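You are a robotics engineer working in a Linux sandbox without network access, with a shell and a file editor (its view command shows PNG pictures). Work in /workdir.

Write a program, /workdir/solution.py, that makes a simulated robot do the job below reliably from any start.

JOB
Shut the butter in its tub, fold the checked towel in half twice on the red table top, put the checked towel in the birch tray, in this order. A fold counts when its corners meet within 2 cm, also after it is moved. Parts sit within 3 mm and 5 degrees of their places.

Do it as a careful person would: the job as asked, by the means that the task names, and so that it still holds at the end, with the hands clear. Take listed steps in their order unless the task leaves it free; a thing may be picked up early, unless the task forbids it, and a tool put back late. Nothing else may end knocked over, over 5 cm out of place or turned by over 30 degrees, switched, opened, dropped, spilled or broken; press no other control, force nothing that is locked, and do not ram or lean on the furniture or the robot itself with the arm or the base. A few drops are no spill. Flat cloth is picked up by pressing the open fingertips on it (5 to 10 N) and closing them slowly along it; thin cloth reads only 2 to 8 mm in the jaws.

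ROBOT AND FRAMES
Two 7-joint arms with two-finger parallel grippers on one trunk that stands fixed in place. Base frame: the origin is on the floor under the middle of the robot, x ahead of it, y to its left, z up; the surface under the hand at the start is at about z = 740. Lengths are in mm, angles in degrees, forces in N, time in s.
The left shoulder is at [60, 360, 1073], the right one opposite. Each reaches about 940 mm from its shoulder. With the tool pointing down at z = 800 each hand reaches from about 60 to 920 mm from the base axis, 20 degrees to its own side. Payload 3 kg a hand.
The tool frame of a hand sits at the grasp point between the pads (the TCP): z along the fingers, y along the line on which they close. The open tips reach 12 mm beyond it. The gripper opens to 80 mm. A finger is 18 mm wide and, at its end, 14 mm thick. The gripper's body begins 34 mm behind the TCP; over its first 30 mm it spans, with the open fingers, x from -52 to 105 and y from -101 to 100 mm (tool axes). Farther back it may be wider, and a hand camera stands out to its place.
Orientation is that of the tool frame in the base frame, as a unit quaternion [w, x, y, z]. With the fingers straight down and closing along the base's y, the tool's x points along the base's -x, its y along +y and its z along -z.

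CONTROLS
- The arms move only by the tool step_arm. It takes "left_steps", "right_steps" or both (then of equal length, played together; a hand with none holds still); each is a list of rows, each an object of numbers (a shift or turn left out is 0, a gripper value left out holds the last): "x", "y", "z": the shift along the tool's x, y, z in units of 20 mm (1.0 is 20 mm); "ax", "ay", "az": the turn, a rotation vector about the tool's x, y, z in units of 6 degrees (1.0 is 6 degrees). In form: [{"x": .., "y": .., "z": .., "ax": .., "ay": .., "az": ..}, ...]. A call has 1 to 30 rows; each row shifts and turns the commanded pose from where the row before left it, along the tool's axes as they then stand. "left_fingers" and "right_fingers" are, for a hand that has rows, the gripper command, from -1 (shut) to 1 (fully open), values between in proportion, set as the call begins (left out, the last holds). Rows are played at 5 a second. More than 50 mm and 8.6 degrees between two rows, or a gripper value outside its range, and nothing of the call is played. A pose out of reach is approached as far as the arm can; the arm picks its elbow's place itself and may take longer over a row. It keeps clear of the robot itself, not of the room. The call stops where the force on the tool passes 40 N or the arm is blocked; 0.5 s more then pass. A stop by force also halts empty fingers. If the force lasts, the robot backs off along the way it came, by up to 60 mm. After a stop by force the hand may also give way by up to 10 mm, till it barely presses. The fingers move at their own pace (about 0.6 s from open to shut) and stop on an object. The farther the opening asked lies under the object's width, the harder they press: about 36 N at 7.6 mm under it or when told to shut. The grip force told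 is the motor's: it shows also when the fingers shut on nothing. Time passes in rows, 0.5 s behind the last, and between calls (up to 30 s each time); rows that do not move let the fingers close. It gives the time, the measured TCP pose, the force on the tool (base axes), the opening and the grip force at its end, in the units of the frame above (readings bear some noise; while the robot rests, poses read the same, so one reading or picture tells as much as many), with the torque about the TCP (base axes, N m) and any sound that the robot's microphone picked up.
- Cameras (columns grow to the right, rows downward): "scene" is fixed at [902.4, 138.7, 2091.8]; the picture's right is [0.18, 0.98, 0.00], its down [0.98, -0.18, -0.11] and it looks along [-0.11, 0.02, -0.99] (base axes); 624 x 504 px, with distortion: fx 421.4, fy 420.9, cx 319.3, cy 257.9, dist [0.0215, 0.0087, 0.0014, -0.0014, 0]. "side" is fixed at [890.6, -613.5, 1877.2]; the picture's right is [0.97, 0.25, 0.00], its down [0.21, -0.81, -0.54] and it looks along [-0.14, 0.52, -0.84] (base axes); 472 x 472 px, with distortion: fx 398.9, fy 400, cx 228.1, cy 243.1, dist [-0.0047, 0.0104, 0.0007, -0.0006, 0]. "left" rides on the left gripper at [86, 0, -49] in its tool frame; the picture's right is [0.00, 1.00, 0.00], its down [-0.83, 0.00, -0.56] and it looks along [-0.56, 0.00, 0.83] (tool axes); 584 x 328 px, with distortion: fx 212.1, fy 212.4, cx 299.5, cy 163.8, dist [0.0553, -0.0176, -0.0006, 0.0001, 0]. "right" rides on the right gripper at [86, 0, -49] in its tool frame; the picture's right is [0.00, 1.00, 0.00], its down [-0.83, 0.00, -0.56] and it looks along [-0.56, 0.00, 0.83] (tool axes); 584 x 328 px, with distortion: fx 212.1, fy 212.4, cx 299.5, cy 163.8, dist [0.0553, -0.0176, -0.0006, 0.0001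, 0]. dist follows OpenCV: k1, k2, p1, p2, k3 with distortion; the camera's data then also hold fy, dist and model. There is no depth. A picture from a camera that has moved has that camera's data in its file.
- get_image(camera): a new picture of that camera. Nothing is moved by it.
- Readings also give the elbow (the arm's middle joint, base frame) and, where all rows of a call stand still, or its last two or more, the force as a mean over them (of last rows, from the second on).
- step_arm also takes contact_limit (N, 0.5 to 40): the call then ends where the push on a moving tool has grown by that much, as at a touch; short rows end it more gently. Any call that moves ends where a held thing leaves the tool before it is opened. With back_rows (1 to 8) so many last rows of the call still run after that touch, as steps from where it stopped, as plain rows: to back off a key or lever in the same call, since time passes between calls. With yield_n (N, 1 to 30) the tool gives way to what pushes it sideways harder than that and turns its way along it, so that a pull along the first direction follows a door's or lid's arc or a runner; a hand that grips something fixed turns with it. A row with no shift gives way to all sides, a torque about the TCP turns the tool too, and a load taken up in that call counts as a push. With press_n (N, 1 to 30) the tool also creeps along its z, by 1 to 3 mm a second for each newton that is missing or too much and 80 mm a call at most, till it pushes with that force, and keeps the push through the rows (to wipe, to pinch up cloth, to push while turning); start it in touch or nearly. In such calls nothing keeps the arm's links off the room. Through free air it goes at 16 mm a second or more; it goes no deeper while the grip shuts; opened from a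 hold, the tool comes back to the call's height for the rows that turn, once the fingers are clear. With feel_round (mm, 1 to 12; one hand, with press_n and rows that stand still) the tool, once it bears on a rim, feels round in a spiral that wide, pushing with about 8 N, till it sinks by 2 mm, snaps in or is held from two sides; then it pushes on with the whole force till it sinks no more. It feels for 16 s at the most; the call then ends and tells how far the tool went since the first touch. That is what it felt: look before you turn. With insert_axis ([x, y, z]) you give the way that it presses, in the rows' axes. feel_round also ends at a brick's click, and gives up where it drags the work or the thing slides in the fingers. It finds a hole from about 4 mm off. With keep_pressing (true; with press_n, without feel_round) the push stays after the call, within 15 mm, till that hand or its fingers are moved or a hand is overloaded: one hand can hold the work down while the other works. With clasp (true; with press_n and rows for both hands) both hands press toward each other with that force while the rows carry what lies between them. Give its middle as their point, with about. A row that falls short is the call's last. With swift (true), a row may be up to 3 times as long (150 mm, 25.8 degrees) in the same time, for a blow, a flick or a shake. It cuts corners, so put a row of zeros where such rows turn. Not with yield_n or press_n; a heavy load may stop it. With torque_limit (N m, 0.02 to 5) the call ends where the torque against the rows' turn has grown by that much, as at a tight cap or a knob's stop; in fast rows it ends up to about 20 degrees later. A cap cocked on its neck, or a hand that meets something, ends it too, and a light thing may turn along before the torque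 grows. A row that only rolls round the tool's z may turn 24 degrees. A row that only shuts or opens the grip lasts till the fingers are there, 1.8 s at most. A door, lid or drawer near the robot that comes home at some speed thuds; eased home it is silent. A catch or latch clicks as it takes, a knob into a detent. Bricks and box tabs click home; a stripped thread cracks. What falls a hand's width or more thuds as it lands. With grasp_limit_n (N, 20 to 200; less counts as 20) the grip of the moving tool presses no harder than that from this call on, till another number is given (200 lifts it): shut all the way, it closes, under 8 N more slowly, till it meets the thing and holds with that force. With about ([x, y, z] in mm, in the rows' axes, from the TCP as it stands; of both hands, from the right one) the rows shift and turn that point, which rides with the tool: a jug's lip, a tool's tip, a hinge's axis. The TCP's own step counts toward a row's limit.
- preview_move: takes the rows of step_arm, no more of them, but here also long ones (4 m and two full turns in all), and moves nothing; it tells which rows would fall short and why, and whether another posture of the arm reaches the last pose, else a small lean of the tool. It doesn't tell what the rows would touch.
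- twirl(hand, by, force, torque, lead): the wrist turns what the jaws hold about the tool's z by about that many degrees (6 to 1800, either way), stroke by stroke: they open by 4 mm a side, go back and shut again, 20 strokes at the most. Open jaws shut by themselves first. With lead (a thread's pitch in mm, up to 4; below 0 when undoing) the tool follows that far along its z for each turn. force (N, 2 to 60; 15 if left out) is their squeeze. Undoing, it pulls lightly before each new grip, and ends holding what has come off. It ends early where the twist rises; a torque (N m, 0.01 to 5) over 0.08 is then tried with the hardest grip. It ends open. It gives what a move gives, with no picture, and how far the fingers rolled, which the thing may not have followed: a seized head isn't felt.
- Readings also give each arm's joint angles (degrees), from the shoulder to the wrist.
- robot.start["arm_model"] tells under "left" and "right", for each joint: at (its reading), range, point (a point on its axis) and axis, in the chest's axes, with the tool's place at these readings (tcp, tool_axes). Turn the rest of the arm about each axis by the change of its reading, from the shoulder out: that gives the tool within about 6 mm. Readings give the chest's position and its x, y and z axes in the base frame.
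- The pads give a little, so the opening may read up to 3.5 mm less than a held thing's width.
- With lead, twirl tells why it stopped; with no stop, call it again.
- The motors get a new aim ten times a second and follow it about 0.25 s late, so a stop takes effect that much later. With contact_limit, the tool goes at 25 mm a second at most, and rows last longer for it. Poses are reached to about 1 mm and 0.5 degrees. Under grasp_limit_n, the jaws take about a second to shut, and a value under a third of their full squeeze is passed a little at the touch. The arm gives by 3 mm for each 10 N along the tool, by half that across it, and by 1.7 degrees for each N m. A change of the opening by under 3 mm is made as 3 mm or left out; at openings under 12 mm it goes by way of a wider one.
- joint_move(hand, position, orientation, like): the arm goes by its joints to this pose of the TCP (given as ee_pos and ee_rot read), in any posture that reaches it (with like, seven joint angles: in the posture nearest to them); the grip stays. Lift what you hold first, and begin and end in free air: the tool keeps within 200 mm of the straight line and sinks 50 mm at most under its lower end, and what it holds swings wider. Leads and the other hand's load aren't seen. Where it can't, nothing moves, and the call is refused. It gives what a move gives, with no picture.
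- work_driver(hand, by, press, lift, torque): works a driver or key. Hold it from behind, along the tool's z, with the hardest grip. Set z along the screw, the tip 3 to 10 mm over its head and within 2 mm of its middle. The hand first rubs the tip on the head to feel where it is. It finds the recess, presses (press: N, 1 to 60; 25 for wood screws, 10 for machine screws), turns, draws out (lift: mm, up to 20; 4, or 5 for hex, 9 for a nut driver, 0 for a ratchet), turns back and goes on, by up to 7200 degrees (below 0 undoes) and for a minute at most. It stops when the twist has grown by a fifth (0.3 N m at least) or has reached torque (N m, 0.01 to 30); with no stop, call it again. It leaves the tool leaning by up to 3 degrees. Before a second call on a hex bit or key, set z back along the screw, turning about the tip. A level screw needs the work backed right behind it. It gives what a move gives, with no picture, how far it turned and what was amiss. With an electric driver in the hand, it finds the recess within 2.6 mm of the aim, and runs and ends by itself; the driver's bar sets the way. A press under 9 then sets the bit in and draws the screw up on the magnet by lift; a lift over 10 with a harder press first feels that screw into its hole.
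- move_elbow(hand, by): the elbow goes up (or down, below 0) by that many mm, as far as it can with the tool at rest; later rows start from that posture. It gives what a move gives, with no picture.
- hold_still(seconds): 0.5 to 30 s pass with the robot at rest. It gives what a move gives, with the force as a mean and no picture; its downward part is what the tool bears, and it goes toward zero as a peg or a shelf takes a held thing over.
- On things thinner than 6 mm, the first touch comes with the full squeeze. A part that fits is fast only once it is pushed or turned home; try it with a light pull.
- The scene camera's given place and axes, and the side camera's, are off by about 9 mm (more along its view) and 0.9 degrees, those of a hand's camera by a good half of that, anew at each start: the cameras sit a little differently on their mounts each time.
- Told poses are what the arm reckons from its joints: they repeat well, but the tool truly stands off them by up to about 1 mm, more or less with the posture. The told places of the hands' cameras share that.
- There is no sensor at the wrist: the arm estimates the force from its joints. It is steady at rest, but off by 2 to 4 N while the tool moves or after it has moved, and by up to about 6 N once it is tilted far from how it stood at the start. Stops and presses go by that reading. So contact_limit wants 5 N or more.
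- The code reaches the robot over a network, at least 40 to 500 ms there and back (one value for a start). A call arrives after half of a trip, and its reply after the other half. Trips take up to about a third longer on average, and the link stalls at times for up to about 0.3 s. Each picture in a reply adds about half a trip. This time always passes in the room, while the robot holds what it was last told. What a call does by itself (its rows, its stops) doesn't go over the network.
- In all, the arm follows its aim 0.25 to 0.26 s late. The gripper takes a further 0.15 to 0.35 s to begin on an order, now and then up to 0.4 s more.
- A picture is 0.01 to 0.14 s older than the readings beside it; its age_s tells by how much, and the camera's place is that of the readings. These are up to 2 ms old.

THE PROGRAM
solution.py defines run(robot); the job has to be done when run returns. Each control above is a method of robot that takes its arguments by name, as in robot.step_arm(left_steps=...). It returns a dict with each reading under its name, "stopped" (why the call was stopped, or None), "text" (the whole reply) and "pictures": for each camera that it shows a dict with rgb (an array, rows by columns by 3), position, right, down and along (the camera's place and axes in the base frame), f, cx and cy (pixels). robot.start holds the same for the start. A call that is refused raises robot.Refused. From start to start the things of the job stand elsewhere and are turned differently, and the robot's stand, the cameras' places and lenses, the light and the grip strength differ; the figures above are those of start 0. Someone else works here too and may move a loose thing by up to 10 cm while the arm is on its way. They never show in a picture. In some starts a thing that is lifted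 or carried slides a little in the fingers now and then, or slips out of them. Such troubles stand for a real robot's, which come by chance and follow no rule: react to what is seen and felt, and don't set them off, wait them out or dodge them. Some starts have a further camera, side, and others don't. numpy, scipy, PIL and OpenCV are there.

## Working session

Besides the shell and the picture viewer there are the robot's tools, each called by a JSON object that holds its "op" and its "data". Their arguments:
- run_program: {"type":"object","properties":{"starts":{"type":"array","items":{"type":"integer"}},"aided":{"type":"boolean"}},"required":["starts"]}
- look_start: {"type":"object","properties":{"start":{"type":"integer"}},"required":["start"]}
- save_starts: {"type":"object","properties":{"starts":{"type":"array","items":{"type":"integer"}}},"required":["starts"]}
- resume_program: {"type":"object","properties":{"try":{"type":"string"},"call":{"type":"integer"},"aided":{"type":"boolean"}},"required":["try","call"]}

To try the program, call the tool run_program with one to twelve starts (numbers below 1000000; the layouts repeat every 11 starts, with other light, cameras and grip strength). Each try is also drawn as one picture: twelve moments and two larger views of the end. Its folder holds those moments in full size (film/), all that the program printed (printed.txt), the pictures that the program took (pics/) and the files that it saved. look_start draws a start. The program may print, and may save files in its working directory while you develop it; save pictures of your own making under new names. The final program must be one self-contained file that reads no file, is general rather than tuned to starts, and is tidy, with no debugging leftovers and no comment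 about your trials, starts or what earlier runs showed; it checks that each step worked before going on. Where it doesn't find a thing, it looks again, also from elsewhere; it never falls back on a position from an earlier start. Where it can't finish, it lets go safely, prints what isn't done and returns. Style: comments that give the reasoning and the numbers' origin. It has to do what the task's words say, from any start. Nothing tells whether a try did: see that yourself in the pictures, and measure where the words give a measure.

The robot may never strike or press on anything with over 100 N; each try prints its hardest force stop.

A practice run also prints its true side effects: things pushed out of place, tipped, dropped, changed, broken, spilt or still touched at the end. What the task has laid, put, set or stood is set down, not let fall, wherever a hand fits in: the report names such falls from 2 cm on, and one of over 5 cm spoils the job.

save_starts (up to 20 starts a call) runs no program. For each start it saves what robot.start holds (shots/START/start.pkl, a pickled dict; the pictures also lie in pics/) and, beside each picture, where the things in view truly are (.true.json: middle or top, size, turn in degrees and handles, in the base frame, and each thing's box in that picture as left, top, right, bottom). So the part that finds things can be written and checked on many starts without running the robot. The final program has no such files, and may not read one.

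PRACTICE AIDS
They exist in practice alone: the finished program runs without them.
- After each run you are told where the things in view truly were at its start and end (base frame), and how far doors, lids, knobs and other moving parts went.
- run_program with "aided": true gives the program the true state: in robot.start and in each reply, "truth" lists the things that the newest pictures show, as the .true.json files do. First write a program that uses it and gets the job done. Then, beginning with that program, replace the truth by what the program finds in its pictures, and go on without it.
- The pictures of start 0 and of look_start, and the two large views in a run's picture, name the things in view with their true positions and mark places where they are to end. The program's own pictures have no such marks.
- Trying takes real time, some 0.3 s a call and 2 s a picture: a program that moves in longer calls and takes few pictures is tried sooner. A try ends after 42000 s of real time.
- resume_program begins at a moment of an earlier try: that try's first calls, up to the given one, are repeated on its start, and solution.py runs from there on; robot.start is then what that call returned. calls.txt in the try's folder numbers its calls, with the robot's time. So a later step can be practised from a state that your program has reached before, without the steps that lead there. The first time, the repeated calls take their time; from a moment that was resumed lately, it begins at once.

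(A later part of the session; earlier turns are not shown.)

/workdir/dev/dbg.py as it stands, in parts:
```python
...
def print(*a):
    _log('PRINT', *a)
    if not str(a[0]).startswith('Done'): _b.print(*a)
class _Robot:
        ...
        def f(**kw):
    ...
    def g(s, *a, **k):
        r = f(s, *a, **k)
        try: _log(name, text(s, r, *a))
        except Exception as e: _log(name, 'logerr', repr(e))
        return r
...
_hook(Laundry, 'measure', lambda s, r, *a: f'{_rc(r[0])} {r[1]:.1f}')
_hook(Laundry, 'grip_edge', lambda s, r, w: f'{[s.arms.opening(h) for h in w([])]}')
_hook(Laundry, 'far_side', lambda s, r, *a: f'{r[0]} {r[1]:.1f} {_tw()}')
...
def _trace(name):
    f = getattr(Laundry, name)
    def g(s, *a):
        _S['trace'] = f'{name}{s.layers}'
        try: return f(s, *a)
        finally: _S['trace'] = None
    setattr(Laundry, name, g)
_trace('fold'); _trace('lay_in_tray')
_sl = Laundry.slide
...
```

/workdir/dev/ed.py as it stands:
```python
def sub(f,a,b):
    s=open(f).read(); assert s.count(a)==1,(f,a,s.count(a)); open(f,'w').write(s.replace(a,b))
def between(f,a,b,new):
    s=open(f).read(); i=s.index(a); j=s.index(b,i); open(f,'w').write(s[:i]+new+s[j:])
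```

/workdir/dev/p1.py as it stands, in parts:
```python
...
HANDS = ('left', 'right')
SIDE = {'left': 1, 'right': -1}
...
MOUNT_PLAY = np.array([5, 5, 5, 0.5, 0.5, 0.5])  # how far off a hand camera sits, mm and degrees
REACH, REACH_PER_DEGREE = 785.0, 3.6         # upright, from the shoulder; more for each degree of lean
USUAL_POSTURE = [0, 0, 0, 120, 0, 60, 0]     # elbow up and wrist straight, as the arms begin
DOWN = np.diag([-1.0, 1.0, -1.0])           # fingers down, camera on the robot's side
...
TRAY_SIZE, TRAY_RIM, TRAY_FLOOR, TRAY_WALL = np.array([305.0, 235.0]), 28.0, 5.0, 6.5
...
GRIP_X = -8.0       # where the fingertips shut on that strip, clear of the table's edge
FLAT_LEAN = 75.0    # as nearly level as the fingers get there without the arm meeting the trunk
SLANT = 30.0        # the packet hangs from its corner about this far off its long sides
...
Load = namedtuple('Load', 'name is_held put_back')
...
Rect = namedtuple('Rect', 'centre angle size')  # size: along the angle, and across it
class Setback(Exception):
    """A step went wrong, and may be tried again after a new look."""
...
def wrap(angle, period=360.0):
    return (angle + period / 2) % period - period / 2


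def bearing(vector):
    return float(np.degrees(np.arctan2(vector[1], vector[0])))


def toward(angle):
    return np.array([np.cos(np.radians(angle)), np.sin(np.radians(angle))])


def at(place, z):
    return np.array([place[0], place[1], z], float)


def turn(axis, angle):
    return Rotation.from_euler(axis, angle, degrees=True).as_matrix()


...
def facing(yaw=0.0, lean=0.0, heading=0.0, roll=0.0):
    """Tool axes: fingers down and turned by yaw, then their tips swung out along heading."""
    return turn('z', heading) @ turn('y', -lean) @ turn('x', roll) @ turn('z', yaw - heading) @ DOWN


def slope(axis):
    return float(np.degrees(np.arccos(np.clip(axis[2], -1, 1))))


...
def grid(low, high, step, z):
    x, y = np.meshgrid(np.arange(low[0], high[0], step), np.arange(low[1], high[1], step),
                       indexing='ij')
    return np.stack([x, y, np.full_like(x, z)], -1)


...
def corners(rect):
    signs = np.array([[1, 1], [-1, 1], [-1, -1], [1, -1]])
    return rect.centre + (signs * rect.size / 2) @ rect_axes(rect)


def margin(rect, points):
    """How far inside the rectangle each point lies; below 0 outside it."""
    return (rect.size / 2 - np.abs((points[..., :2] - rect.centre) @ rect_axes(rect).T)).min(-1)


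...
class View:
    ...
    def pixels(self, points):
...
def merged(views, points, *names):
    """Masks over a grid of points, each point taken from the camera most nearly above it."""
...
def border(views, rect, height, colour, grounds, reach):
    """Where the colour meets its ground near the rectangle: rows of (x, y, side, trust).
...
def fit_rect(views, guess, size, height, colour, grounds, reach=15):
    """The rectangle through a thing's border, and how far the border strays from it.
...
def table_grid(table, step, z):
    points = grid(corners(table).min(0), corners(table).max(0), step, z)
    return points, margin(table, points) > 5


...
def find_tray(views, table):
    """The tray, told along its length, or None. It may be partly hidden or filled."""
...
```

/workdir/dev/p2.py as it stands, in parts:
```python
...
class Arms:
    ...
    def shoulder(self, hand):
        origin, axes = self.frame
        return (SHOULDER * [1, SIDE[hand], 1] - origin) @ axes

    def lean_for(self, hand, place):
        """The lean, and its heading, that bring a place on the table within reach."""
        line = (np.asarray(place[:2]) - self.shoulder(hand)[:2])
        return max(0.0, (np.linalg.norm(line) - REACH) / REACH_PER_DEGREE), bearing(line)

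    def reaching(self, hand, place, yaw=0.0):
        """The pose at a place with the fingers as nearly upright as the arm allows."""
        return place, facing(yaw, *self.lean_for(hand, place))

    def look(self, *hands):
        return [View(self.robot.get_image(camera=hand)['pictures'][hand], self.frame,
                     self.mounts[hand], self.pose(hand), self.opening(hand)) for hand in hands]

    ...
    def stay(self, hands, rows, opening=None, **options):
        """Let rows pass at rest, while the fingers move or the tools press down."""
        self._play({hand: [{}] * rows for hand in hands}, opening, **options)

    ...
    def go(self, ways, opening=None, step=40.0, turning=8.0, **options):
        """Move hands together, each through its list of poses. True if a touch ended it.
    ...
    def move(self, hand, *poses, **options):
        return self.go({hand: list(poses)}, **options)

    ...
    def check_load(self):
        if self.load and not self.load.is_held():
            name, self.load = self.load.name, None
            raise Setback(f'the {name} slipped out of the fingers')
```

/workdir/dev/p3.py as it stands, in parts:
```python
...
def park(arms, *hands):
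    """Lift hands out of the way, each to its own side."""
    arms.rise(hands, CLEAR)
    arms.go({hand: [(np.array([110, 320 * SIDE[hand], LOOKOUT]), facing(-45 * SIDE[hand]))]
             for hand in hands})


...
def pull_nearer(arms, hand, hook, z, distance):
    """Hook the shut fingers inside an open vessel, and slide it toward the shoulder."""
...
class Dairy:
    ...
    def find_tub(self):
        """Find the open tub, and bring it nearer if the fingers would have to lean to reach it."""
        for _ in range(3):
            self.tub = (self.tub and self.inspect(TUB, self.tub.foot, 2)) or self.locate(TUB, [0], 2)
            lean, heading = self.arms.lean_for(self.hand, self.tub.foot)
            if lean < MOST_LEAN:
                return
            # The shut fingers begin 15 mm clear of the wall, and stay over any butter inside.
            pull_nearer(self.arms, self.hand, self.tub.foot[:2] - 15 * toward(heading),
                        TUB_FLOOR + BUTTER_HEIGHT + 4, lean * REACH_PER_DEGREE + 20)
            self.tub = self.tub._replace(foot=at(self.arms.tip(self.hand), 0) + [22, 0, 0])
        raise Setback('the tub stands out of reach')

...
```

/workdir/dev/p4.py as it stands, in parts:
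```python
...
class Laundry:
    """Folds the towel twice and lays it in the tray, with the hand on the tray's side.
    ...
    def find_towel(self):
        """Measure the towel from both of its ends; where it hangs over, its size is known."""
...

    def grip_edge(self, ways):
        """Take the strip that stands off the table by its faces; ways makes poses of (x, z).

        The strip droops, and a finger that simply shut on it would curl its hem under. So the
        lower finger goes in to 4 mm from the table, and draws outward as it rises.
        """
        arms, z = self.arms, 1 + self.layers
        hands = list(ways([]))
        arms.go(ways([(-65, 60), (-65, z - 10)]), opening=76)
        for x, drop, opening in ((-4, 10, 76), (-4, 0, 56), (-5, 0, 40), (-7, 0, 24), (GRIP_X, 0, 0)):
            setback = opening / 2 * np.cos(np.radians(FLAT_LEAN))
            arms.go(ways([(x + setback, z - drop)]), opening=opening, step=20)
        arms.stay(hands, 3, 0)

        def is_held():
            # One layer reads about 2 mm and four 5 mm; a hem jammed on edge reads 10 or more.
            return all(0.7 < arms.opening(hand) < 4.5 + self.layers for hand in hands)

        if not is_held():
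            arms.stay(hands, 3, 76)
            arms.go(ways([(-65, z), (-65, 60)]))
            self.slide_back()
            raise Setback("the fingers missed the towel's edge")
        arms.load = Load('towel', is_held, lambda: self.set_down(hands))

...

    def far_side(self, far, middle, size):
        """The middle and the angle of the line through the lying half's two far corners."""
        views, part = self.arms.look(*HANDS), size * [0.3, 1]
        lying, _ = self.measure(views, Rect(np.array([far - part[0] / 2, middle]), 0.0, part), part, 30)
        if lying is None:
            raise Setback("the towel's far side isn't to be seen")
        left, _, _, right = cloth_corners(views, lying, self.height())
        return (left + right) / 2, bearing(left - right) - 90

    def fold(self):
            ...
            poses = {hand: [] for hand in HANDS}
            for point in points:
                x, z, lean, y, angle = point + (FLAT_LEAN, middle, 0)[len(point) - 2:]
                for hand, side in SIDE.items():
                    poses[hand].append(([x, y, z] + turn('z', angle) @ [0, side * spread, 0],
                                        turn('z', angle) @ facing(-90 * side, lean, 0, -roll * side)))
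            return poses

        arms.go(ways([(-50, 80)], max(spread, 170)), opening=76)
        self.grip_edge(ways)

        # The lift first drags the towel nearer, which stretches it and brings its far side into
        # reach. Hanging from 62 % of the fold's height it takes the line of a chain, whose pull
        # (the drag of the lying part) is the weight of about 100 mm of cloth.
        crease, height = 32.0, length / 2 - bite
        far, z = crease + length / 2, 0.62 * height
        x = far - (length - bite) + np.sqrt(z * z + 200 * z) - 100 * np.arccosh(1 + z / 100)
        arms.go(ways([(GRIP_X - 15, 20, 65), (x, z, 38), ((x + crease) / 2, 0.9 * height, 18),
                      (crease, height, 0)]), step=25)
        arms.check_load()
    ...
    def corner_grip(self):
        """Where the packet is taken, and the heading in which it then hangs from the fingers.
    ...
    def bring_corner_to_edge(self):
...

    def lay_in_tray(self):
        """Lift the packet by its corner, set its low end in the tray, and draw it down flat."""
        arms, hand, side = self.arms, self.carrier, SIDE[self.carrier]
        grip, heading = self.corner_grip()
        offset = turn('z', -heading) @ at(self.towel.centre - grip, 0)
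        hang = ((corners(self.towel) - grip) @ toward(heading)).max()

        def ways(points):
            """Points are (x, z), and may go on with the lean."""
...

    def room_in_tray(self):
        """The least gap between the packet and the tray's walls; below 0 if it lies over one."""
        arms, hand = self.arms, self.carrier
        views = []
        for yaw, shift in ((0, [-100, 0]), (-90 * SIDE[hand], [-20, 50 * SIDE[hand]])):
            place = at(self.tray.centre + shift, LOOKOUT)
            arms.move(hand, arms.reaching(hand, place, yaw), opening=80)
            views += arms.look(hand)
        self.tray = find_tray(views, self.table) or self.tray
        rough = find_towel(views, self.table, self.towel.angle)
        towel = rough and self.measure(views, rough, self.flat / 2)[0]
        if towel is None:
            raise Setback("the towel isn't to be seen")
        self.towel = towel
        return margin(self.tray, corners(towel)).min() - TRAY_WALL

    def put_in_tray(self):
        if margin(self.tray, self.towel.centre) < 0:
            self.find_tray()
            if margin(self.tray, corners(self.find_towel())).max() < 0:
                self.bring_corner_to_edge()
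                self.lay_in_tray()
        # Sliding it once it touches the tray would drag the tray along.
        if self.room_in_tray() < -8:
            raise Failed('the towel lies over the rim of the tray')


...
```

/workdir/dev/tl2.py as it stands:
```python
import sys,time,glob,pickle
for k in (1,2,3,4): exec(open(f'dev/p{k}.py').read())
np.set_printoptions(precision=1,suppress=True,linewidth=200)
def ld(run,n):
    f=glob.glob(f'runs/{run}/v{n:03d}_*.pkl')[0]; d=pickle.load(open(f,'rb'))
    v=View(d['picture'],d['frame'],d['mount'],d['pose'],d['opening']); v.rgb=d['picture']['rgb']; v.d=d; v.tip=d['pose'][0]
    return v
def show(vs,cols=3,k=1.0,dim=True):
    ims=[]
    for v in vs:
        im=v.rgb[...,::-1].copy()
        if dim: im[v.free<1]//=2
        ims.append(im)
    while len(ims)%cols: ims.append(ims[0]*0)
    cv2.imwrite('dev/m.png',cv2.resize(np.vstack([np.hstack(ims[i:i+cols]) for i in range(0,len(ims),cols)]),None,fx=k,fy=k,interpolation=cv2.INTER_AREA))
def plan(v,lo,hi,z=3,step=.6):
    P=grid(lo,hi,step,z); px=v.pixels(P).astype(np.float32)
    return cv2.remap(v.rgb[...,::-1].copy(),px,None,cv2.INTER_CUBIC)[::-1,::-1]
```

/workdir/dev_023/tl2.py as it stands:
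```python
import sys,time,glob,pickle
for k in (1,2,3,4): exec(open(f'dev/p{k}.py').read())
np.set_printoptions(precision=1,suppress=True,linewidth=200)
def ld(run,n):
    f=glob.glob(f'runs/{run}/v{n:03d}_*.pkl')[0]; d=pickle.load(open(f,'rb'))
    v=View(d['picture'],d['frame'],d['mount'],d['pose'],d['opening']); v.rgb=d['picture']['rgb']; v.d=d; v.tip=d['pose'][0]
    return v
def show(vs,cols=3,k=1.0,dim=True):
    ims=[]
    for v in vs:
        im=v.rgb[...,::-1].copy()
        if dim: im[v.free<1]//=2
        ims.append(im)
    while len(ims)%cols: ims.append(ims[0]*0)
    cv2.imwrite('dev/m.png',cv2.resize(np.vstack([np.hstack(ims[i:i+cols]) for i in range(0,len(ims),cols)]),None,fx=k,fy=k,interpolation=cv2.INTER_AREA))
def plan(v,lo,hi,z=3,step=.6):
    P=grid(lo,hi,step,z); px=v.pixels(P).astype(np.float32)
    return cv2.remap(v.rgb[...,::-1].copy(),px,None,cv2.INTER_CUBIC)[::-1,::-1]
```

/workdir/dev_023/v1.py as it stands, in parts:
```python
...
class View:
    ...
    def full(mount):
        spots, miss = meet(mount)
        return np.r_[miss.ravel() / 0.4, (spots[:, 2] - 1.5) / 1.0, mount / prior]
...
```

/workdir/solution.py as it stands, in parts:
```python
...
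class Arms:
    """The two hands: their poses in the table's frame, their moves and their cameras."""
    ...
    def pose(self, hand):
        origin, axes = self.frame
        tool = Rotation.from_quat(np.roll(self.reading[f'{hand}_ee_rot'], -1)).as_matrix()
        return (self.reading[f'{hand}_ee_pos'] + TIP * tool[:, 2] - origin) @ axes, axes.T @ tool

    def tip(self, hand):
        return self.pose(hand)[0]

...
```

```bash
cd /workdir; cat runs/026_start1/log.txt | sed 's/array//g' | cut -c1-250
```

```text
[0 0s] resume 023_start1 181 246.3
[4 248s] measure [194.3  -1.7] 89.2 [158.7 455.2] 1.5
[4 248s] find_towel [194.3  -1.7] 89.2 [158.7 455.2] stray 1.5 true [[425, 66, 3], [423, 73, 1], [-22, 80, -16], [-23, 74, -14]] d01,32 7 6 d03,12 448 445
[5 253s] JOINT left [12.0, 20.0, 18.9, 162.3, -160.8, 78.8, 87.6] [447.0, 176.1, 823.6]
[5 253s] JOINT right [12.7, 19.9, 18.8, 161.4, -160.9, 77.4, 87.2] [449.4, -168.2, 823.8]
[5 253s]   tr fold2 [(([-62.9, 171.7,  83.3]), 75.9), (([ -60.5, -172.6,   83.5]), 75.9)] true [[425, 66, 3], [423, 73, 1], [-22, 80, -16], [-23, 74, -14]] d01,32 7 6 d03,12 448 445
[6 255s]   tr fold2 [(([-77.5,  56.9,  -3.8]), 75.9), (([-74.6, -58.2,  -4.3]), 75.9)] true [[425, 66, 3], [423, 73, 1], [-22, 80, -16], [-23, 74, -14]] d01,32 7 6 d03,12 448 445
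[7 256s]   tr fold2 [(([-5.8, 57.9, -4.8]), 75.9), (([ -5.6, -57.9,  -4.5]), 75.9)] true [[425, 66, 3], [423, 73, 1], [-22, 80, -16], [-23, 74, -14]] d01,32 7 6 d03,12 448 445
[8 258s]   tr fold2 [(([-8.7, 56.9,  6.5]), 56.1), (([ -7.4, -56.5,   6.3]), 56.1)] true [[425, 66, 3], [423, 73, 1], [-22, 80, -15], [-24, 74, -12]] d01,32 7 6 d03,12 449 445
[9 260s]   tr fold2 [(([-10.7,  57.9,   6.5]), 39.9), (([-10.8, -57.9,   6.5]), 39.9)] true [[425, 66, 3], [423, 73, 1], [-20, 80, -11], [-23, 74, -7]] d01,32 7 7 d03,12 448 443
[10 261s]   tr fold2 [(([-16.7,  57.1,   5.1]), 24.1), (([-14.8, -57.1,   5.9]), 24.1)] true [[425, 66, 3], [423, 73, 1], [-28, 79, -2], [-30, 73, 0]] d01,32 7 6 d03,12 455 451
[11 263s]   tr fold2 [(([-19. ,  57.7,   7. ]), 3.0), (([-18.6, -57.6,   6.8]), 2.6)] true [[425, 66, 3], [423, 73, 1], [-27, 80, 9], [-28, 74, 10]] d01,32 7 6 d03,12 453 450
[12 264s]   tr fold2 [(([-19. ,  57.7,   7. ]), 3.0), (([-18.6, -57.7,   6.8]), 2.6)] true [[425, 66, 3], [423, 73, 1], [-27, 80, 9], [-28, 74, 10]] d01,32 7 6 d03,12 453 450
[12 264s] grip_edge [3.0, 2.6]
[13 269s]   tr fold2 [(([ 30.4,  56.5, 216.8]), 2.6), (([ 33.4, -57. , 216. ]), 2.6)] true [[263, 73, 3], [261, 80, 1], [31, 78, 227], [32, 72, 226]] d01,32 7 6 d03,12 321 322
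[15 269s] measure [195.   -0.2] 1.8 [136.6 156.8] 1.1
[15 269s] far_side [267.4   2.9] 4.6 true [[263, 73, 3], [261, 80, 1], [31, 78, 227], [32, 72, 226]] d01,32 7 6 d03,12 321 322
[16 274s]   tr fold2 [(([242.8,  62.5,  27.4]), 2.6), (([251.6, -52.1,  26.3]), 2.6)] true [[276, 74, 3], [274, 81, 1], [243, 83, 38], [244, 77, 36]] d01,32 7 6 d03,12 46 48
[17 276s]   tr fold2 [(([242.8,  62.8,  26.5]), 70.0), (([251.6, -52. ,  26.7]), 70.0)] true [[276, 75, 3], [274, 81, 1], [273, 83, 15], [275, 79, 13]] d01,32 6 4 d03,12 10 14
[18 278s]   tr fold2 [(([220.9,  63.2, 141.5]), 70.0), (([230.1, -52.5, 141.7]), 70.0)] true [[276, 75, 2], [274, 81, 1], [275, 84, 6], [276, 80, 4]] d01,32 6 4 d03,12 5 5
[22 281s] measure [166.7  -3.7] 93.9 [161.4 229.6] 1.5
[22 281s] find_towel [166.7  -3.7] 93.9 [161.4 229.6] stray 1.5 true [[276, 75, 2], [274, 81, 1], [275, 84, 6], [276, 80, 4]] d01,32 6 4 d03,12 5 5
[22 281s] PRINT Done: fold it again.
[25 286s] tray None 
[26 286s] tray [ 300.3 -408.6] 6.2 [304.6 237.4] err [ 3.7 -0.7]
[30 291s] measure [166.8  -3.4] 93.9 [161.6 229.7] 1.5
[30 291s] find_towel [166.8  -3.4] 93.9 [161.6 229.7] stray 1.5 true [[276, 75, 2], [274, 81, 1], [275, 84, 6], [276, 80, 4]] d01,32 6 4 d03,12 5 5
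[30 291s] slide [166.8  -3.4] 93.9 [159.6 227.6] by [ -6.8 -16.6] 146.1
[35 300s] press 9 [(([167.4,  -3.9,   3.7]), 8.2)]
[41 312s] measure [161.2 -21.7] 238.6 [161.8 231.3] 1.5
[41 312s] find_towel [161.2 -21.7] 238.6 [161.8 231.3] stray 1.5 true [[28, -23, 3], [25, -30, 1], [24, -31, 5], [25, -27, 4]] d01,32 7 4 d03,12 5 4
[41 312s] slide [161.2 -21.7] 238.6 [159.6 227.6] by [-69.7   0. ] 1.4
[46 321s] press 9 [(([161.5, -21.8,   3.4]), 9.5)]
[52 328s] measure [ 93.9 -21.1] 239.8 [162.4 230.2] 1.5
[52 328s] find_towel [ 93.9 -21.1] 239.8 [162.4 230.2] stray 1.5 true [[-36, -25, -12], [-35, -31, -19], [-40, -33, -10], [-39, -29, -10]] d01,32 9 4 d03,12 5 10
[53 329s]   tr lay_in_tray4 [(([129.7, 129.2, 292.2]), 79.9)] true [[-36, -25, -12], [-35, -31, -19], [-40, -33, -10], [-39, -29, -10]] d01,32 9 4 d03,12 5 10
[54 332s]   tr lay_in_tray4 [(([107.5, 321.2, 291.6]), 79.9)] true [[-36, -25, -12], [-35, -31, -19], [-40, -33, -10], [-39, -29, -10]] d01,32 9 4 d03,12 5 10
[55 335s]   tr lay_in_tray4 [(([-62.2, -26.1,  83.8]), 75.9)] true [[-36, -25, -12], [-35, -31, -19], [-40, -33, -10], [-39, -29, -10]] d01,32 9 4 d03,12 5 10
[56 336s]   tr lay_in_tray4 [(([-76.2, -27.2,  -1.6]), 75.9)] true [[-36, -25, -12], [-35, -31, -19], [-40, -33, -10], [-39, -29, -10]] d01,32 9 4 d03,12 5 10
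[57 338s]   tr lay_in_tray4 [(([ -5.4, -24.9,  -2. ]), 75.9)] true [[-36, -25, -12], [-35, -31, -19], [-40, -33, -10], [-39, -29, -10]] d01,32 9 4 d03,12 5 10
[58 339s]   tr lay_in_tray4 [(([ -8.2, -25.9,   7.6]), 55.8)] true [[-36, -25, -12], [-35, -31, -19], [-40, -33, -10], [-39, -29, -10]] d01,32 9 4 d03,12 5 10
[59 340s]   tr lay_in_tray4 [(([-11.1, -25.6,   8.7]), 39.9)] true [[-36, -26, -12], [-37, -32, -17], [-40, -33, -10], [-39, -29, -10]] d01,32 7 4 d03,12 4 7
[60 341s]   tr lay_in_tray4 [(([-15.1, -25.4,   7.7]), 23.8)] true [[-39, -26, 0], [-41, -32, -3], [-43, -33, 3], [-42, -29, 2]] d01,32 6 4 d03,12 4 6
[61 342s]   tr lay_in_tray4 [(([-18.8, -25.8,   8.8]), 4.6)] true [[-38, -25, 14], [-41, -31, 12], [-42, -33, 17], [-41, -29, 16]] d01,32 6 4 d03,12 5 5
[62 344s]   tr lay_in_tray4 [(([-18.9, -25.8,   8.6]), 4.6)] true [[-38, -25, 14], [-41, -31, 12], [-42, -33, 17], [-41, -29, 15]] d01,32 6 4 d03,12 5 5
[62 344s] grip_edge [4.6]
[63 349s]   tr lay_in_tray4 [(([181.7, -23.6, 294.9]), 4.6)] true [[178, -25, 314], [176, -31, 317], [180, -33, 318], [179, -29, 317]] d01,32 6 4 d03,12 5 4
[64 352s] JOINT right [-11.9, 70.2, 42.5, 28.3, -22.1, 61.6, -124.2] [937.5, -315.3, 1035.7]
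[64 352s]   tr lay_in_tray4 [(([ 427.6, -319.7,  295.4]), 4.6)] true [[416, -329, 312], [417, -337, 314], [420, -336, 316], [417, -333, 315]] d01,32 8 4 d03,12 5 3
[65 352s] tray None 
[66 356s]   tr lay_in_tray4 [(([ 392. , -346.3,  241.6]), 4.6)] true [[380, -356, 258], [381, -363, 260], [384, -362, 263], [382, -359, 261]] d01,32 7 4 d03,12 4 4
[67 360s]   tr lay_in_tray4 [(([ 233.1, -465.9,   59. ]), 4.6)] true [[220, -474, 75], [221, -482, 76], [224, -481, 79], [221, -477, 78]] d01,32 8 5 d03,12 4 4
[68 362s]   tr lay_in_tray4 [(([ 233.3, -465.7,   59.4]), 50.2)] true [[223, -472, 45], [226, -478, 44], [233, -480, 52], [229, -476, 51]] d01,32 6 5 d03,12 9 10
[69 364s]   tr lay_in_tray4 [(([ 227.7, -469.4,  167.1]), 50.2)] true [[199, -494, 8], [199, -503, 6], [206, -500, 10], [202, -500, 8]] d01,32 9 4 d03,12 6 8
[73 372s] tray [ 297.5 -409.3] 6.4 [305.6 236.5] err [ 0.9 -1.3]
[73 372s] measure [ 303.1 -407.3] 99.0 [162.9 232.9] 2.0
[73 372s] room_in_tray 20.6 towel [ 303.1 -407.3] 99.0 [162.9 232.9] tray [ 297.5 -409.3] 6.4 [305.6 236.5] rel [5.7 1.3] true [[199, -494, 8], [199, -503, 6], [206, -500, 10], [202, -500, 8]] d01,32 9 4 d03,12 6 8
[73 372s] PRINT Done.
```

```bash
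cd /workdir; cat > dev/t9.py <<'E'
exec(open('dev/tl2.py').read())
import re
vs=[ld('026_start1',65)]
for d in sorted(glob.glob('runs/023_*')):
    L=open(d+'/log.txt').read().splitlines()
    for a,b in zip(L,L[1:]):
        if 'tr lay_in' in a and '] tray' in b:
            print(d,b[:90]); vs.append(ld(d[5:],int(b[1:].split()[0]))); break
show(vs[:9],3,0.7)
E
python3 dev/t9.py
```

```text
runs/023_start1 [278 417s] tray None 
runs/023_start2 [211 328s] tray [ 202.9 -387.5] -2.0 [305. 235.] err [ 3.4 -2.1]
runs/023_start21 [232 315s] tray None 
runs/023_start24 [278 489s] tray [ 200.2 -382.5] -1.8 [305. 235.] err [-1.2 -0.8]
runs/023_start3 [223 328s] tray None 
runs/023_start30 [237 335s] tray None 
runs/023_start34 [236 373s] tray None 
runs/023_start4 [263 396s] tray None 
runs/023_start40 [226 413s] tray None 
```

View /workdir/dev/m.png

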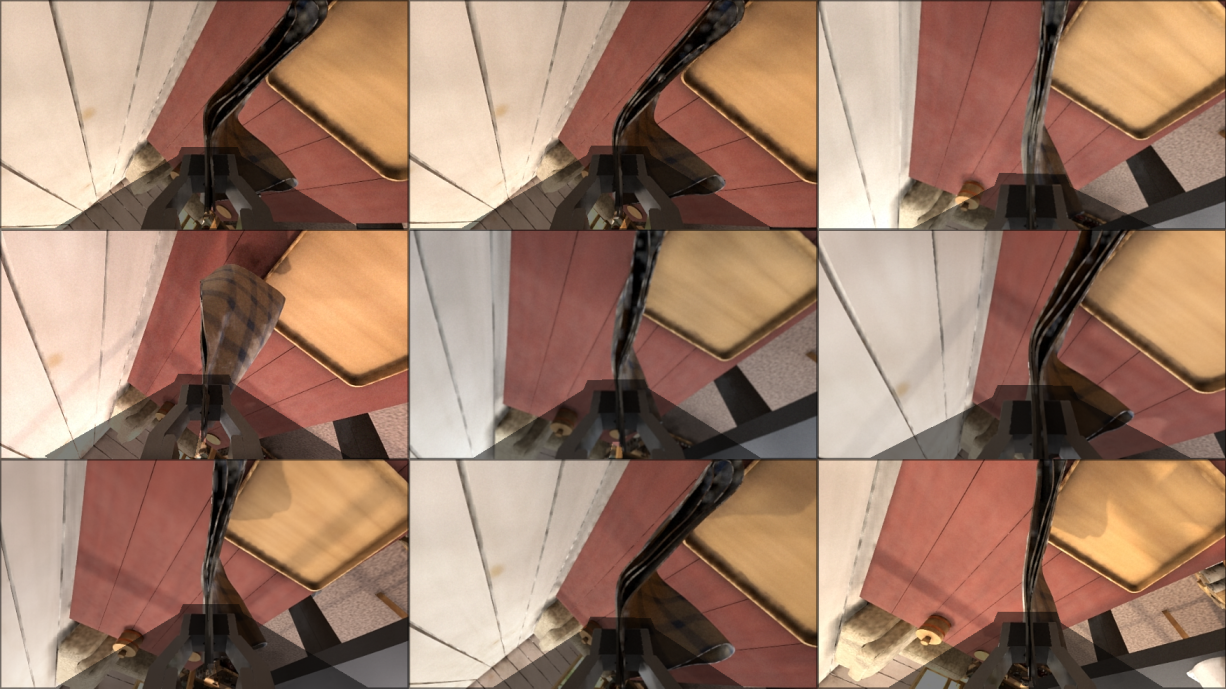

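```bash
cd /workdir; python3 - <<'E'
exec(open('dev/ed.py').read())
between('dev/p1.py','def find_tray(views, table):','    return tray if stray','''def find_tray(views, table, known=None):
    """The tray, told along its length, or None.

    Where it is known already one corner of it will do, as its angle tells which side is which.
    """
    step = 5.0
    points, on_table = table_grid(table, step, TRAY_RIM / 2)
    wood, red = merged(views, points, 'wood', 'table') & on_table
    stencil = grid((-225, -225), (226, 226), step, 0)
    best, guess = 300 if known else 500, None  # cells; the lid and the board score under 300
    for angle in known.angle + np.arange(-24, 25, 4) if known else range(-90, 90, 4):
        inside = margin(Rect(np.zeros(2), angle, TRAY_SIZE), stencil)
        kernel = np.sign(inside) * (np.abs(inside - 5) < 35)
        scores = cv2.filter2D(wood - red.astype(float), -1, kernel, borderType=cv2.BORDER_CONSTANT)
        if scores.max() > best:
            best = scores.max()
            guess = Rect(points.reshape(-1, 3)[scores.argmax(), :2], angle, TRAY_SIZE)
    if guess is None:
        return None
    tray, stray = fit_rect(views, guess, TRAY_SIZE, TRAY_RIM, 'wood', ['table'], 20)
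    DBG(best, guess, tray, stray)
''')
E
cat > dev/t9.py <<'E'
exec(open('dev/tl2.py').read())
import re
DBG=lambda b,g,t,s: print('   ',b,g.centre,g.angle,t and (t.centre,round(t.angle,1),t.size),round(s,1))
def R(t):
    m=re.search(r'\[([^\]]*)\] (-?[\d.]+) \[([^\]]*)\]',t); return Rect(np.array(m.group(1).split(),float),float(m.group(2)),np.array(m.group(3).split(),float))
for d in sorted(glob.glob('runs/023_*')):
    L=open(d+'/log.txt').read().splitlines()
    table=R([l for l in L if '] survey' in l][0].split(']',2)[2]); known=R([l for l in L if '] tray [' in l][0].split(']',1)[1])
    for a,b in zip(L,L[1:]):
        if 'tr lay_in' in a and '] tray' in b:
            v=ld(d[5:],int(b[1:].split()[0])); print(d,known.centre,known.angle); find_tray([v],table,known); break
E
python3 dev/t9.py
```

```text
runs/023_start1 [ 299.8 -408.4] 6.4
    950.9999999999999 [ 294.9 -407.9] 6.4 None inf
runs/023_start2 [ 200.4 -385.7] -2.3
    1492.9999999999998 [ 189.9 -384.3] -2.3 (array([ 202.8, -387.5]), np.float64(-1.9), array([305., 235.])) 0.1
runs/023_start21 [ 260.8 -410.5] 2.0
    985.9999999999997 [ 255.  -407.5] 2.0 None inf
runs/023_start24 [ 199.9 -382.3] -2.2
    1513.9999999999998 [ 185.  -376.5] -2.2 (array([ 200.2, -382.5]), np.float64(-1.8), array([305., 235.])) 0.1
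runs/023_start3 [ 255.  -395.8] -8.8
    1015.9999999999999 [ 244.9 -388.5] -8.8 None inf
runs/023_start30 [ 181.4 -371.3] 3.4
    1413.9999999999998 [ 170.  -365.9] 3.4 None inf
runs/023_start34 [ 300.  -404.6] 6.5
    931.9999999999999 [ 284.9 -404.3] 6.5 None inf
runs/023_start4 [ 215.9 -392.5] 13.7
    1515.0 [ 205. -392.] 13.7 None inf
runs/023_start40 [ 229.6 -402.6] 5.9
    1510.9999999999998 [ 215.  -399.7] 5.9 None inf
```

```bash
cd /workdir; cat > dev/t10.py <<'E'
exec(open('dev/tl2.py').read())
ims=[]
for run,n,g in (('023_start4',263,Rect(np.array([205.,-392]),13.7,TRAY_SIZE)),('023_start30',237,Rect(np.array([170.,-365.9]),3.4,TRAY_SIZE)),('023_start1',278,Rect(np.array([294.9,-407.9]),6.4,TRAY_SIZE))):
    v=ld(run,n); f=border([v],g,TRAY_RIM,'wood',['table'],20); print(v.place,np.bincount(f[:,2].astype(int),minlength=4))
    a=v.rgb[...,::-1].copy(); b=(np.dstack([v.layers['cloth'],v.layers['wood'],v.layers['table']])*255).astype(np.uint8)
    for p in v.pixels(np.c_[corners(g),np.full(4,28)]): cv2.circle(a,tuple(p.astype(int)),3,(255,0,0),-1)
    ims.append(np.hstack([a,b]))
cv2.imwrite('dev/m.png',np.vstack(ims))
E
python3 dev/t10.py
```

```text
[ 388.8 -347.1  349.4] [ 0  0 41  0]
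[ 357.3 -357.7  356.1] [ 0 30  0  0]
[ 452.3 -401.4  344.3] [ 0 57  0  0]
```

View /workdir/dev/m.png

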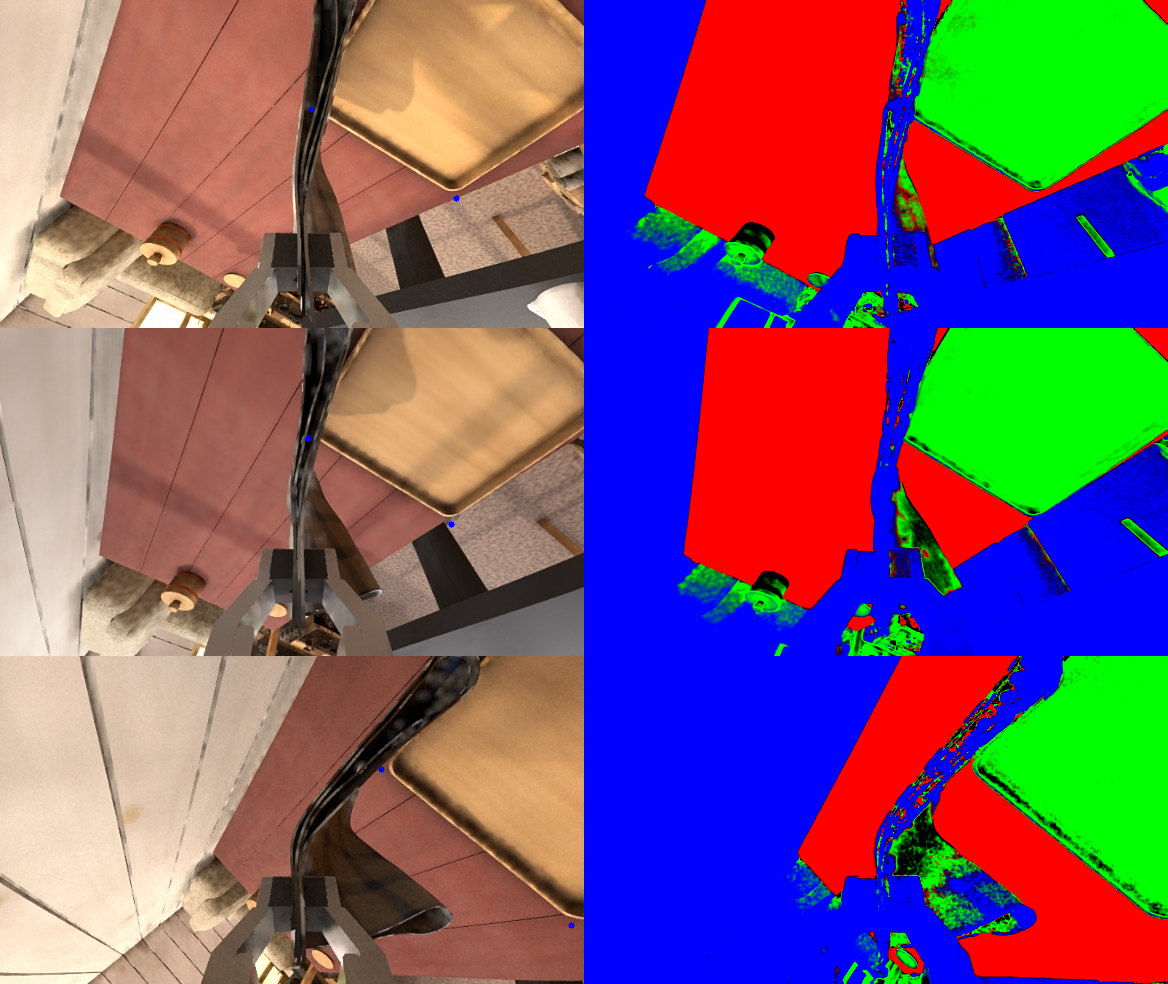

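```bash
cd /workdir; python3 - <<'E'
exec(open('dev/ed.py').read())
sub('dev/p1.py',"    DBG(best, guess, tray, stray)\n","")
between('dev/p1.py','REACH, REACH_PER_DEGREE','USUAL_POSTURE','''WRIST_BACK, WRIST_ASIDE = 219.0, 88.0        # the wrist's middle, from the fingertips
STRETCH = 705.0  # shoulder to wrist; at 719 the elbow is straight, and may lock the wrong way
''')
between('dev/p2.py','    def lean_for(self','    def reaching(self','''    def lean_for(self, hand, place, heading=None):
        """The least lean that brings a place within reach, and its heading: outward, if not given."""
        line = place - self.shoulder(hand)
        heading = bearing(line) if heading is None else heading
        for lean in np.arange(0, 70, 0.5):
            fingers = facing(0, lean, heading)[:, 2]
            wrist = line - WRIST_BACK * fingers
            aside = np.linalg.norm(np.cross(wrist, fingers)) - WRIST_ASIDE
            if np.hypot(wrist @ fingers, aside) < STRETCH:
                break
        return lean, heading

''')
sub('dev/p3.py','''            # The shut fingers begin 15 mm clear of the wall, and stay over any butter inside.
''','''            # The shut fingers begin 15 mm clear of the wall, and stay over any butter inside.
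            # A degree of lean is worth 3.6 mm of reach.
''')
sub('dev/p3.py','lean * REACH_PER_DEGREE + 20','3.6 * lean + 20')
between('dev/p4.py','    def lay_in_tray(self','    def room_in_tray','''    def way_down(self, place, angle):
        """The poses that lay the hanging packet on a place, with its long sides along the angle.

        Its low end is set down, and dragged by 20 mm, which keeps it from rucking. Then the hand
        comes back and down, to where the leaning gripper just clears the tray's rim.
        """
        hand, side = self.carrier, SIDE[self.carrier]
        grip, heading = self.corner_grip()
        hang = ((corners(self.towel) - grip) @ toward(heading)).max()
        end = place + turn('z', angle - side * SLANT - heading) @ at(grip - self.towel.centre, 0)
        heading = angle - side * SLANT
        top = end + at((hang + 20) * toward(heading), hang + 45)
        first = max(self.arms.lean_for(hand, top, heading)[0], 8)
        return [(end + at(along * toward(heading), z), facing(heading - 90 * side, lean, heading))
                for along, z, lean in ((hang + 20, hang + 45, first), (hang + 20, hang + 6, first),
                                       (hang - 26, hang - 12, first), (55, 90, 35), (17, 53, 35),
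                                       (13, 45, 35), (-9, 80, 35), (0, 150, 0))]

    def way_into_tray(self):
        """The way down into the tray, or None if that stands too far off."""
        tray = self.tray._replace(angle=wrap(self.tray.angle + 20 * SIDE[self.carrier], 180)
                                  - 20 * SIDE[self.carrier])
        way = self.way_down(at(tray.centre, TRAY_FLOOR), tray.angle)
        return way if slope(-way[0][1][:, 2]) < 55 else None

    def lay_down(self, way):
        arms, hand = self.arms, self.carrier
        arms.move(hand, way[0], step=30, turning=6)
        arms.move(hand, *way[1:3], step=12)
        arms.move(hand, *way[3:6], step=16)
        arms.load = None
        arms.stay([hand], 3, 50)
        arms.move(hand, *way[6:], step=20)

    def lift_packet(self):
        """Take the packet by its corner, and follow it as it peels off and hangs free."""
        arms, hand, side = self.arms, self.carrier, SIDE[self.carrier]
        grip, heading = self.corner_grip()
        hang = ((corners(self.towel) - grip) @ toward(heading)).max()

        def ways(points):
            """Points are (x, z), and may go on with the lean."""
            return {hand: [(np.array([x, grip[1], z]), facing(-90 * side, *(lean or [FLAT_LEAN])))
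                           for x, z, *lean in points]}

        park(arms, self.helper)
        arms.go(ways([(-50, 80)]), opening=76)
        self.grip_edge(ways, lambda: self.lay_down(self.way_down(np.array([170, 0, 0]), 0)))
        arms.go(ways([(GRIP_X, 30, 55), (14, 90, 25), (hang - 94, hang - 50, 8),
                      (hang - 54, hang + 45, 8)]), step=20)

    def lay_in_tray(self):
        """Bring the packet over the tray, following that if it has been moved, and lay it in."""
        arms, side = self.arms, SIDE[self.carrier]
        for _ in range(4):
            way = self.way_into_tray()
            if way is None:
                raise Setback('the tray has been moved out of reach')
            arms.move(self.carrier, way[0], step=30, turning=6)
            arms.check_load()
            # The packet hides much of the tray, so the other hand looks on from 400 mm aside.
            place = np.array([150, self.tray.centre[1] - 400 * side, 300])
            arms.move(self.helper, (place, facing(90 * side, 20, 90 * side)), opening=80)
            seen = find_tray(arms.look(*HANDS), self.table, self.tray)
            park(arms, self.helper)
            if seen is None:
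                raise Setback("the birch tray isn't to be seen")
            if np.abs(corners(seen) - corners(self.tray)).max() < 15:
                self.lay_down(way)
                self.towel = Rect(seen.centre, seen.angle + 90, self.flat / 2)
                return
            self.tray = seen
        raise Setback("the tray doesn't stay in its place")

''')
between('dev/p4.py','    def put_in_tray(self','        # Sliding it once','''    def bring_tray_in_reach(self):
        for _ in range(3):
            self.find_tray()
            if self.way_into_tray():
                return
            hook = self.tray.centre - [TRAY_SIZE[1] / 2 - 25, 0]
            run_up = margin(self.tray, hook) - TRAY_WALL
            pull_nearer(self.arms, self.carrier, hook, TRAY_FLOOR + 8, run_up + 60)
        raise Setback('the tray stands out of reach')

    def put_in_tray(self):
        if margin(self.tray, self.towel.centre) < 0:
            self.bring_tray_in_reach()
            if margin(self.tray, corners(self.find_towel())).max() < 0:
                self.bring_corner_to_edge()
                self.lift_packet()
                self.lay_in_tray()
''')
sub('dev/p4.py','def grip_edge(self, ways):','def grip_edge(self, ways, put_back):')
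between('dev/p4.py',"        arms.load = Load('towel'",'    def far_side','''        arms.load = Load('towel', is_held, put_back)

''')
sub('dev/p4.py','''        self.grip_edge(ways)

        # The lift''','''        self.grip_edge(ways, lay_open)

        # The lift''')
sub('dev/p4.py','''        arms.go(ways([(-50, 80)], max(spread, 170)), opening=76)
''','''        def lay_open():
            # Drawn out toward the robot, what was lifted lies flat again.
            arms.go(ways([(-40, 60, 45), (GRIP_X - 15, 10, 65)]), step=20)
            arms.load = None
            arms.stay(HANDS, 3, 76)
            arms.go(ways([(-75, 10), (-65, 60)]))

        arms.go(ways([(-50, 80)], max(spread, 170)), opening=76)
''')
sub('dev/p4.py',"self.tray = find_tray(views, self.table) or self.tray","self.tray = find_tray(views, self.table, self.tray) or self.tray")
sub('dev/dbg.py',"lambda s, r, w: f","lambda s, r, w, pb: f")
sub('dev/dbg.py',"_trace('fold'); _trace('lay_in_tray')","_trace('fold'); _trace('lay_down'); _trace('lift_packet')")
E
grep -n REACH dev/p*.py; grep -n "lean_for" dev/p*.py
```

```text
dev/p2.py:32:    def lean_for(self, hand, place, heading=None):
dev/p2.py:46:        return place, facing(yaw, *self.lean_for(hand, place))
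dev/p3.py:152:            lean, heading = self.arms.lean_for(self.hand, self.tub.foot)
dev/p3.py:164:        lean, heading = self.arms.lean_for(self.hand, self.tub.foot)
dev/p3.py:165:        lean = max(lean, self.arms.lean_for(self.hand, thing.foot)[0])
dev/p3.py:203:            if tub is None or arms.lean_for(hand, tub.foot)[0] > slope(-axes[:, 2]) + 3:
dev/p4.py:287:        first = max(self.arms.lean_for(hand, top, heading)[0], 8)
```

```bash
cd /workdir; python3 - <<'E'
exec(open('dev/ed.py').read())
between('dev/p4.py','        def lay_open():','        arms.go(ways([(-50, 80)], max','')
sub('dev/p4.py','self.grip_edge(ways, lay_open)','self.grip_edge(ways, self.lower_fold)')
sub('dev/p4.py','    def far_side(','''    def lower_fold(self):
        """Give up a fold: the lifted side is let go low over the table."""
        arms = self.arms
        arms.load = None
        arms.go({hand: [(at(arms.tip(hand), 30), arms.pose(hand)[1])] for hand in HANDS})
        arms.stay(HANDS, 3, 70)

    def far_side(''')
between('dev/p4.py','        end = place + turn(','        top = end','''        hung, heading = heading, wrap(angle - side * SLANT, 180)
        end = place + turn('z', heading - hung) @ at(grip - self.towel.centre, 0)
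''')
between('dev/p4.py','        tray = self.tray._replace','        return way if','''        angle = self.tray.angle + 90 * (self.flat[0] > self.flat[1])  # long side along long side
        way = self.way_down(at(self.tray.centre, TRAY_FLOOR), angle)
''')
sub('dev/p4.py','with its long sides along the angle.','with its first crease at the angle.')
sub('dev/p4.py','''            park(arms, self.helper)
            if seen is None:''','''            if seen is None:''')
sub('dev/p4.py',"self.grip_edge(ways, lambda: self.lay_down(self.way_down(np.array([170, 0, 0]), 0)))","self.grip_edge(ways, self.lay_on_table)")
sub('dev/p4.py','    def lift_packet(self):','''    def lay_on_table(self):
        park(self.arms, self.helper)
        place, side = np.array([170.0, 0, 0]), SIDE[self.carrier]
        self.lay_down(self.way_down(place, 0))
        self.towel = Rect(place[:2], 90.0 * side, self.flat / 2)

    def lift_packet(self):''')
E
cat dev/p[1-4].py dev/dbg.py > solution.py; python3 -c "
import ast;ast.parse(open('solution.py').read())"; cat > dev/t9.py <<'E'
exec(open('dev/tl2.py').read())
class R: start={}
a=Arms(R); a.frame=(np.array([510.,0,740]),np.eye(3))
L=Laundry(a,None); L.carrier,L.helper='right','left'; L.flat=np.array([320,456.]); L.towel=Rect(np.array([93,-21.]),240,L.flat/2)
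print(L.corner_grip())
for c,an in (((300,-408),6),((215,-392),14),((255,-396),-9),((180,-371),3),((350,-400),6),((380,-400),6),((300,-480),-10)):
    L.tray=Rect(np.array(c,float),an,TRAY_SIZE); w=L.way_down(at(c,5),an); print(c,an,w[0][0],round(slope(-w[0][1][:,2]),1),w[5][0],[a.lean_for('right',p,an+30)[0] for p,_ in w[:3]])
for p in ((355,340,0),(355,340,140),(330,311,0),(355,270,35)): print(a.lean_for('left',np.array(p,float)))
L.towel=Rect(np.array([170,0.]),-90,L.flat/2); print(L.corner_grip(), L.way_down(np.array([170.,0,0]),0)[5][0])
E
python3 dev/t9.py
```

```text
(array([ -6.7, -25.8]), 3.552713678800501e-15)
(300, -408) 6 [ 431.2 -318.6  288.5] 37.0 [ 232.6 -462.8   50. ] [np.float64(37.0), np.float64(35.0), np.float64(20.0)]
(215, -392) 14 [ 332.5 -285.2  288.5] 8.0 [ 155.9 -455.7   50. ] [np.float64(5.0), np.float64(2.0), np.float64(0.0)]
(255, -396) -9 [ 404.9 -343.6  288.5] 23.0 [ 175.7 -431.5   50. ] [np.float64(23.0), np.float64(21.0), np.float64(8.0)]
(180, -371) 3 [ 315.7 -288.5  288.5] 8.0 [ 109.8 -422.2   50. ] [np.float64(0.0), np.float64(0.0), np.float64(0.0)]
(350, -400) 6 [ 481.2 -310.6  288.5] 69.5 [ 282.6 -454.8   50. ] [np.float64(69.5), np.float64(69.5), np.float64(41.0)]
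(380, -400) 6 [ 511.2 -310.6  288.5] 69.5 [ 312.6 -454.8   50. ] [np.float64(69.5), np.float64(69.5), np.float64(67.5)]
(300, -480) -10 [ 450.8 -430.2  288.5] 42.0 [ 220.1 -514.1   50. ] [np.float64(42.0), np.float64(41.0), np.float64(24.0)]
(np.float64(6.5), -1.4232048466331204)
(np.float64(3.5), -1.4232048466331204)
(np.float64(0.0), -3.594626585889339)
(np.float64(6.5), -6.379248167613142)
(array([ 86., -54.]), 30.000000000000007) [ 97.3 -47.5  45. ]
```

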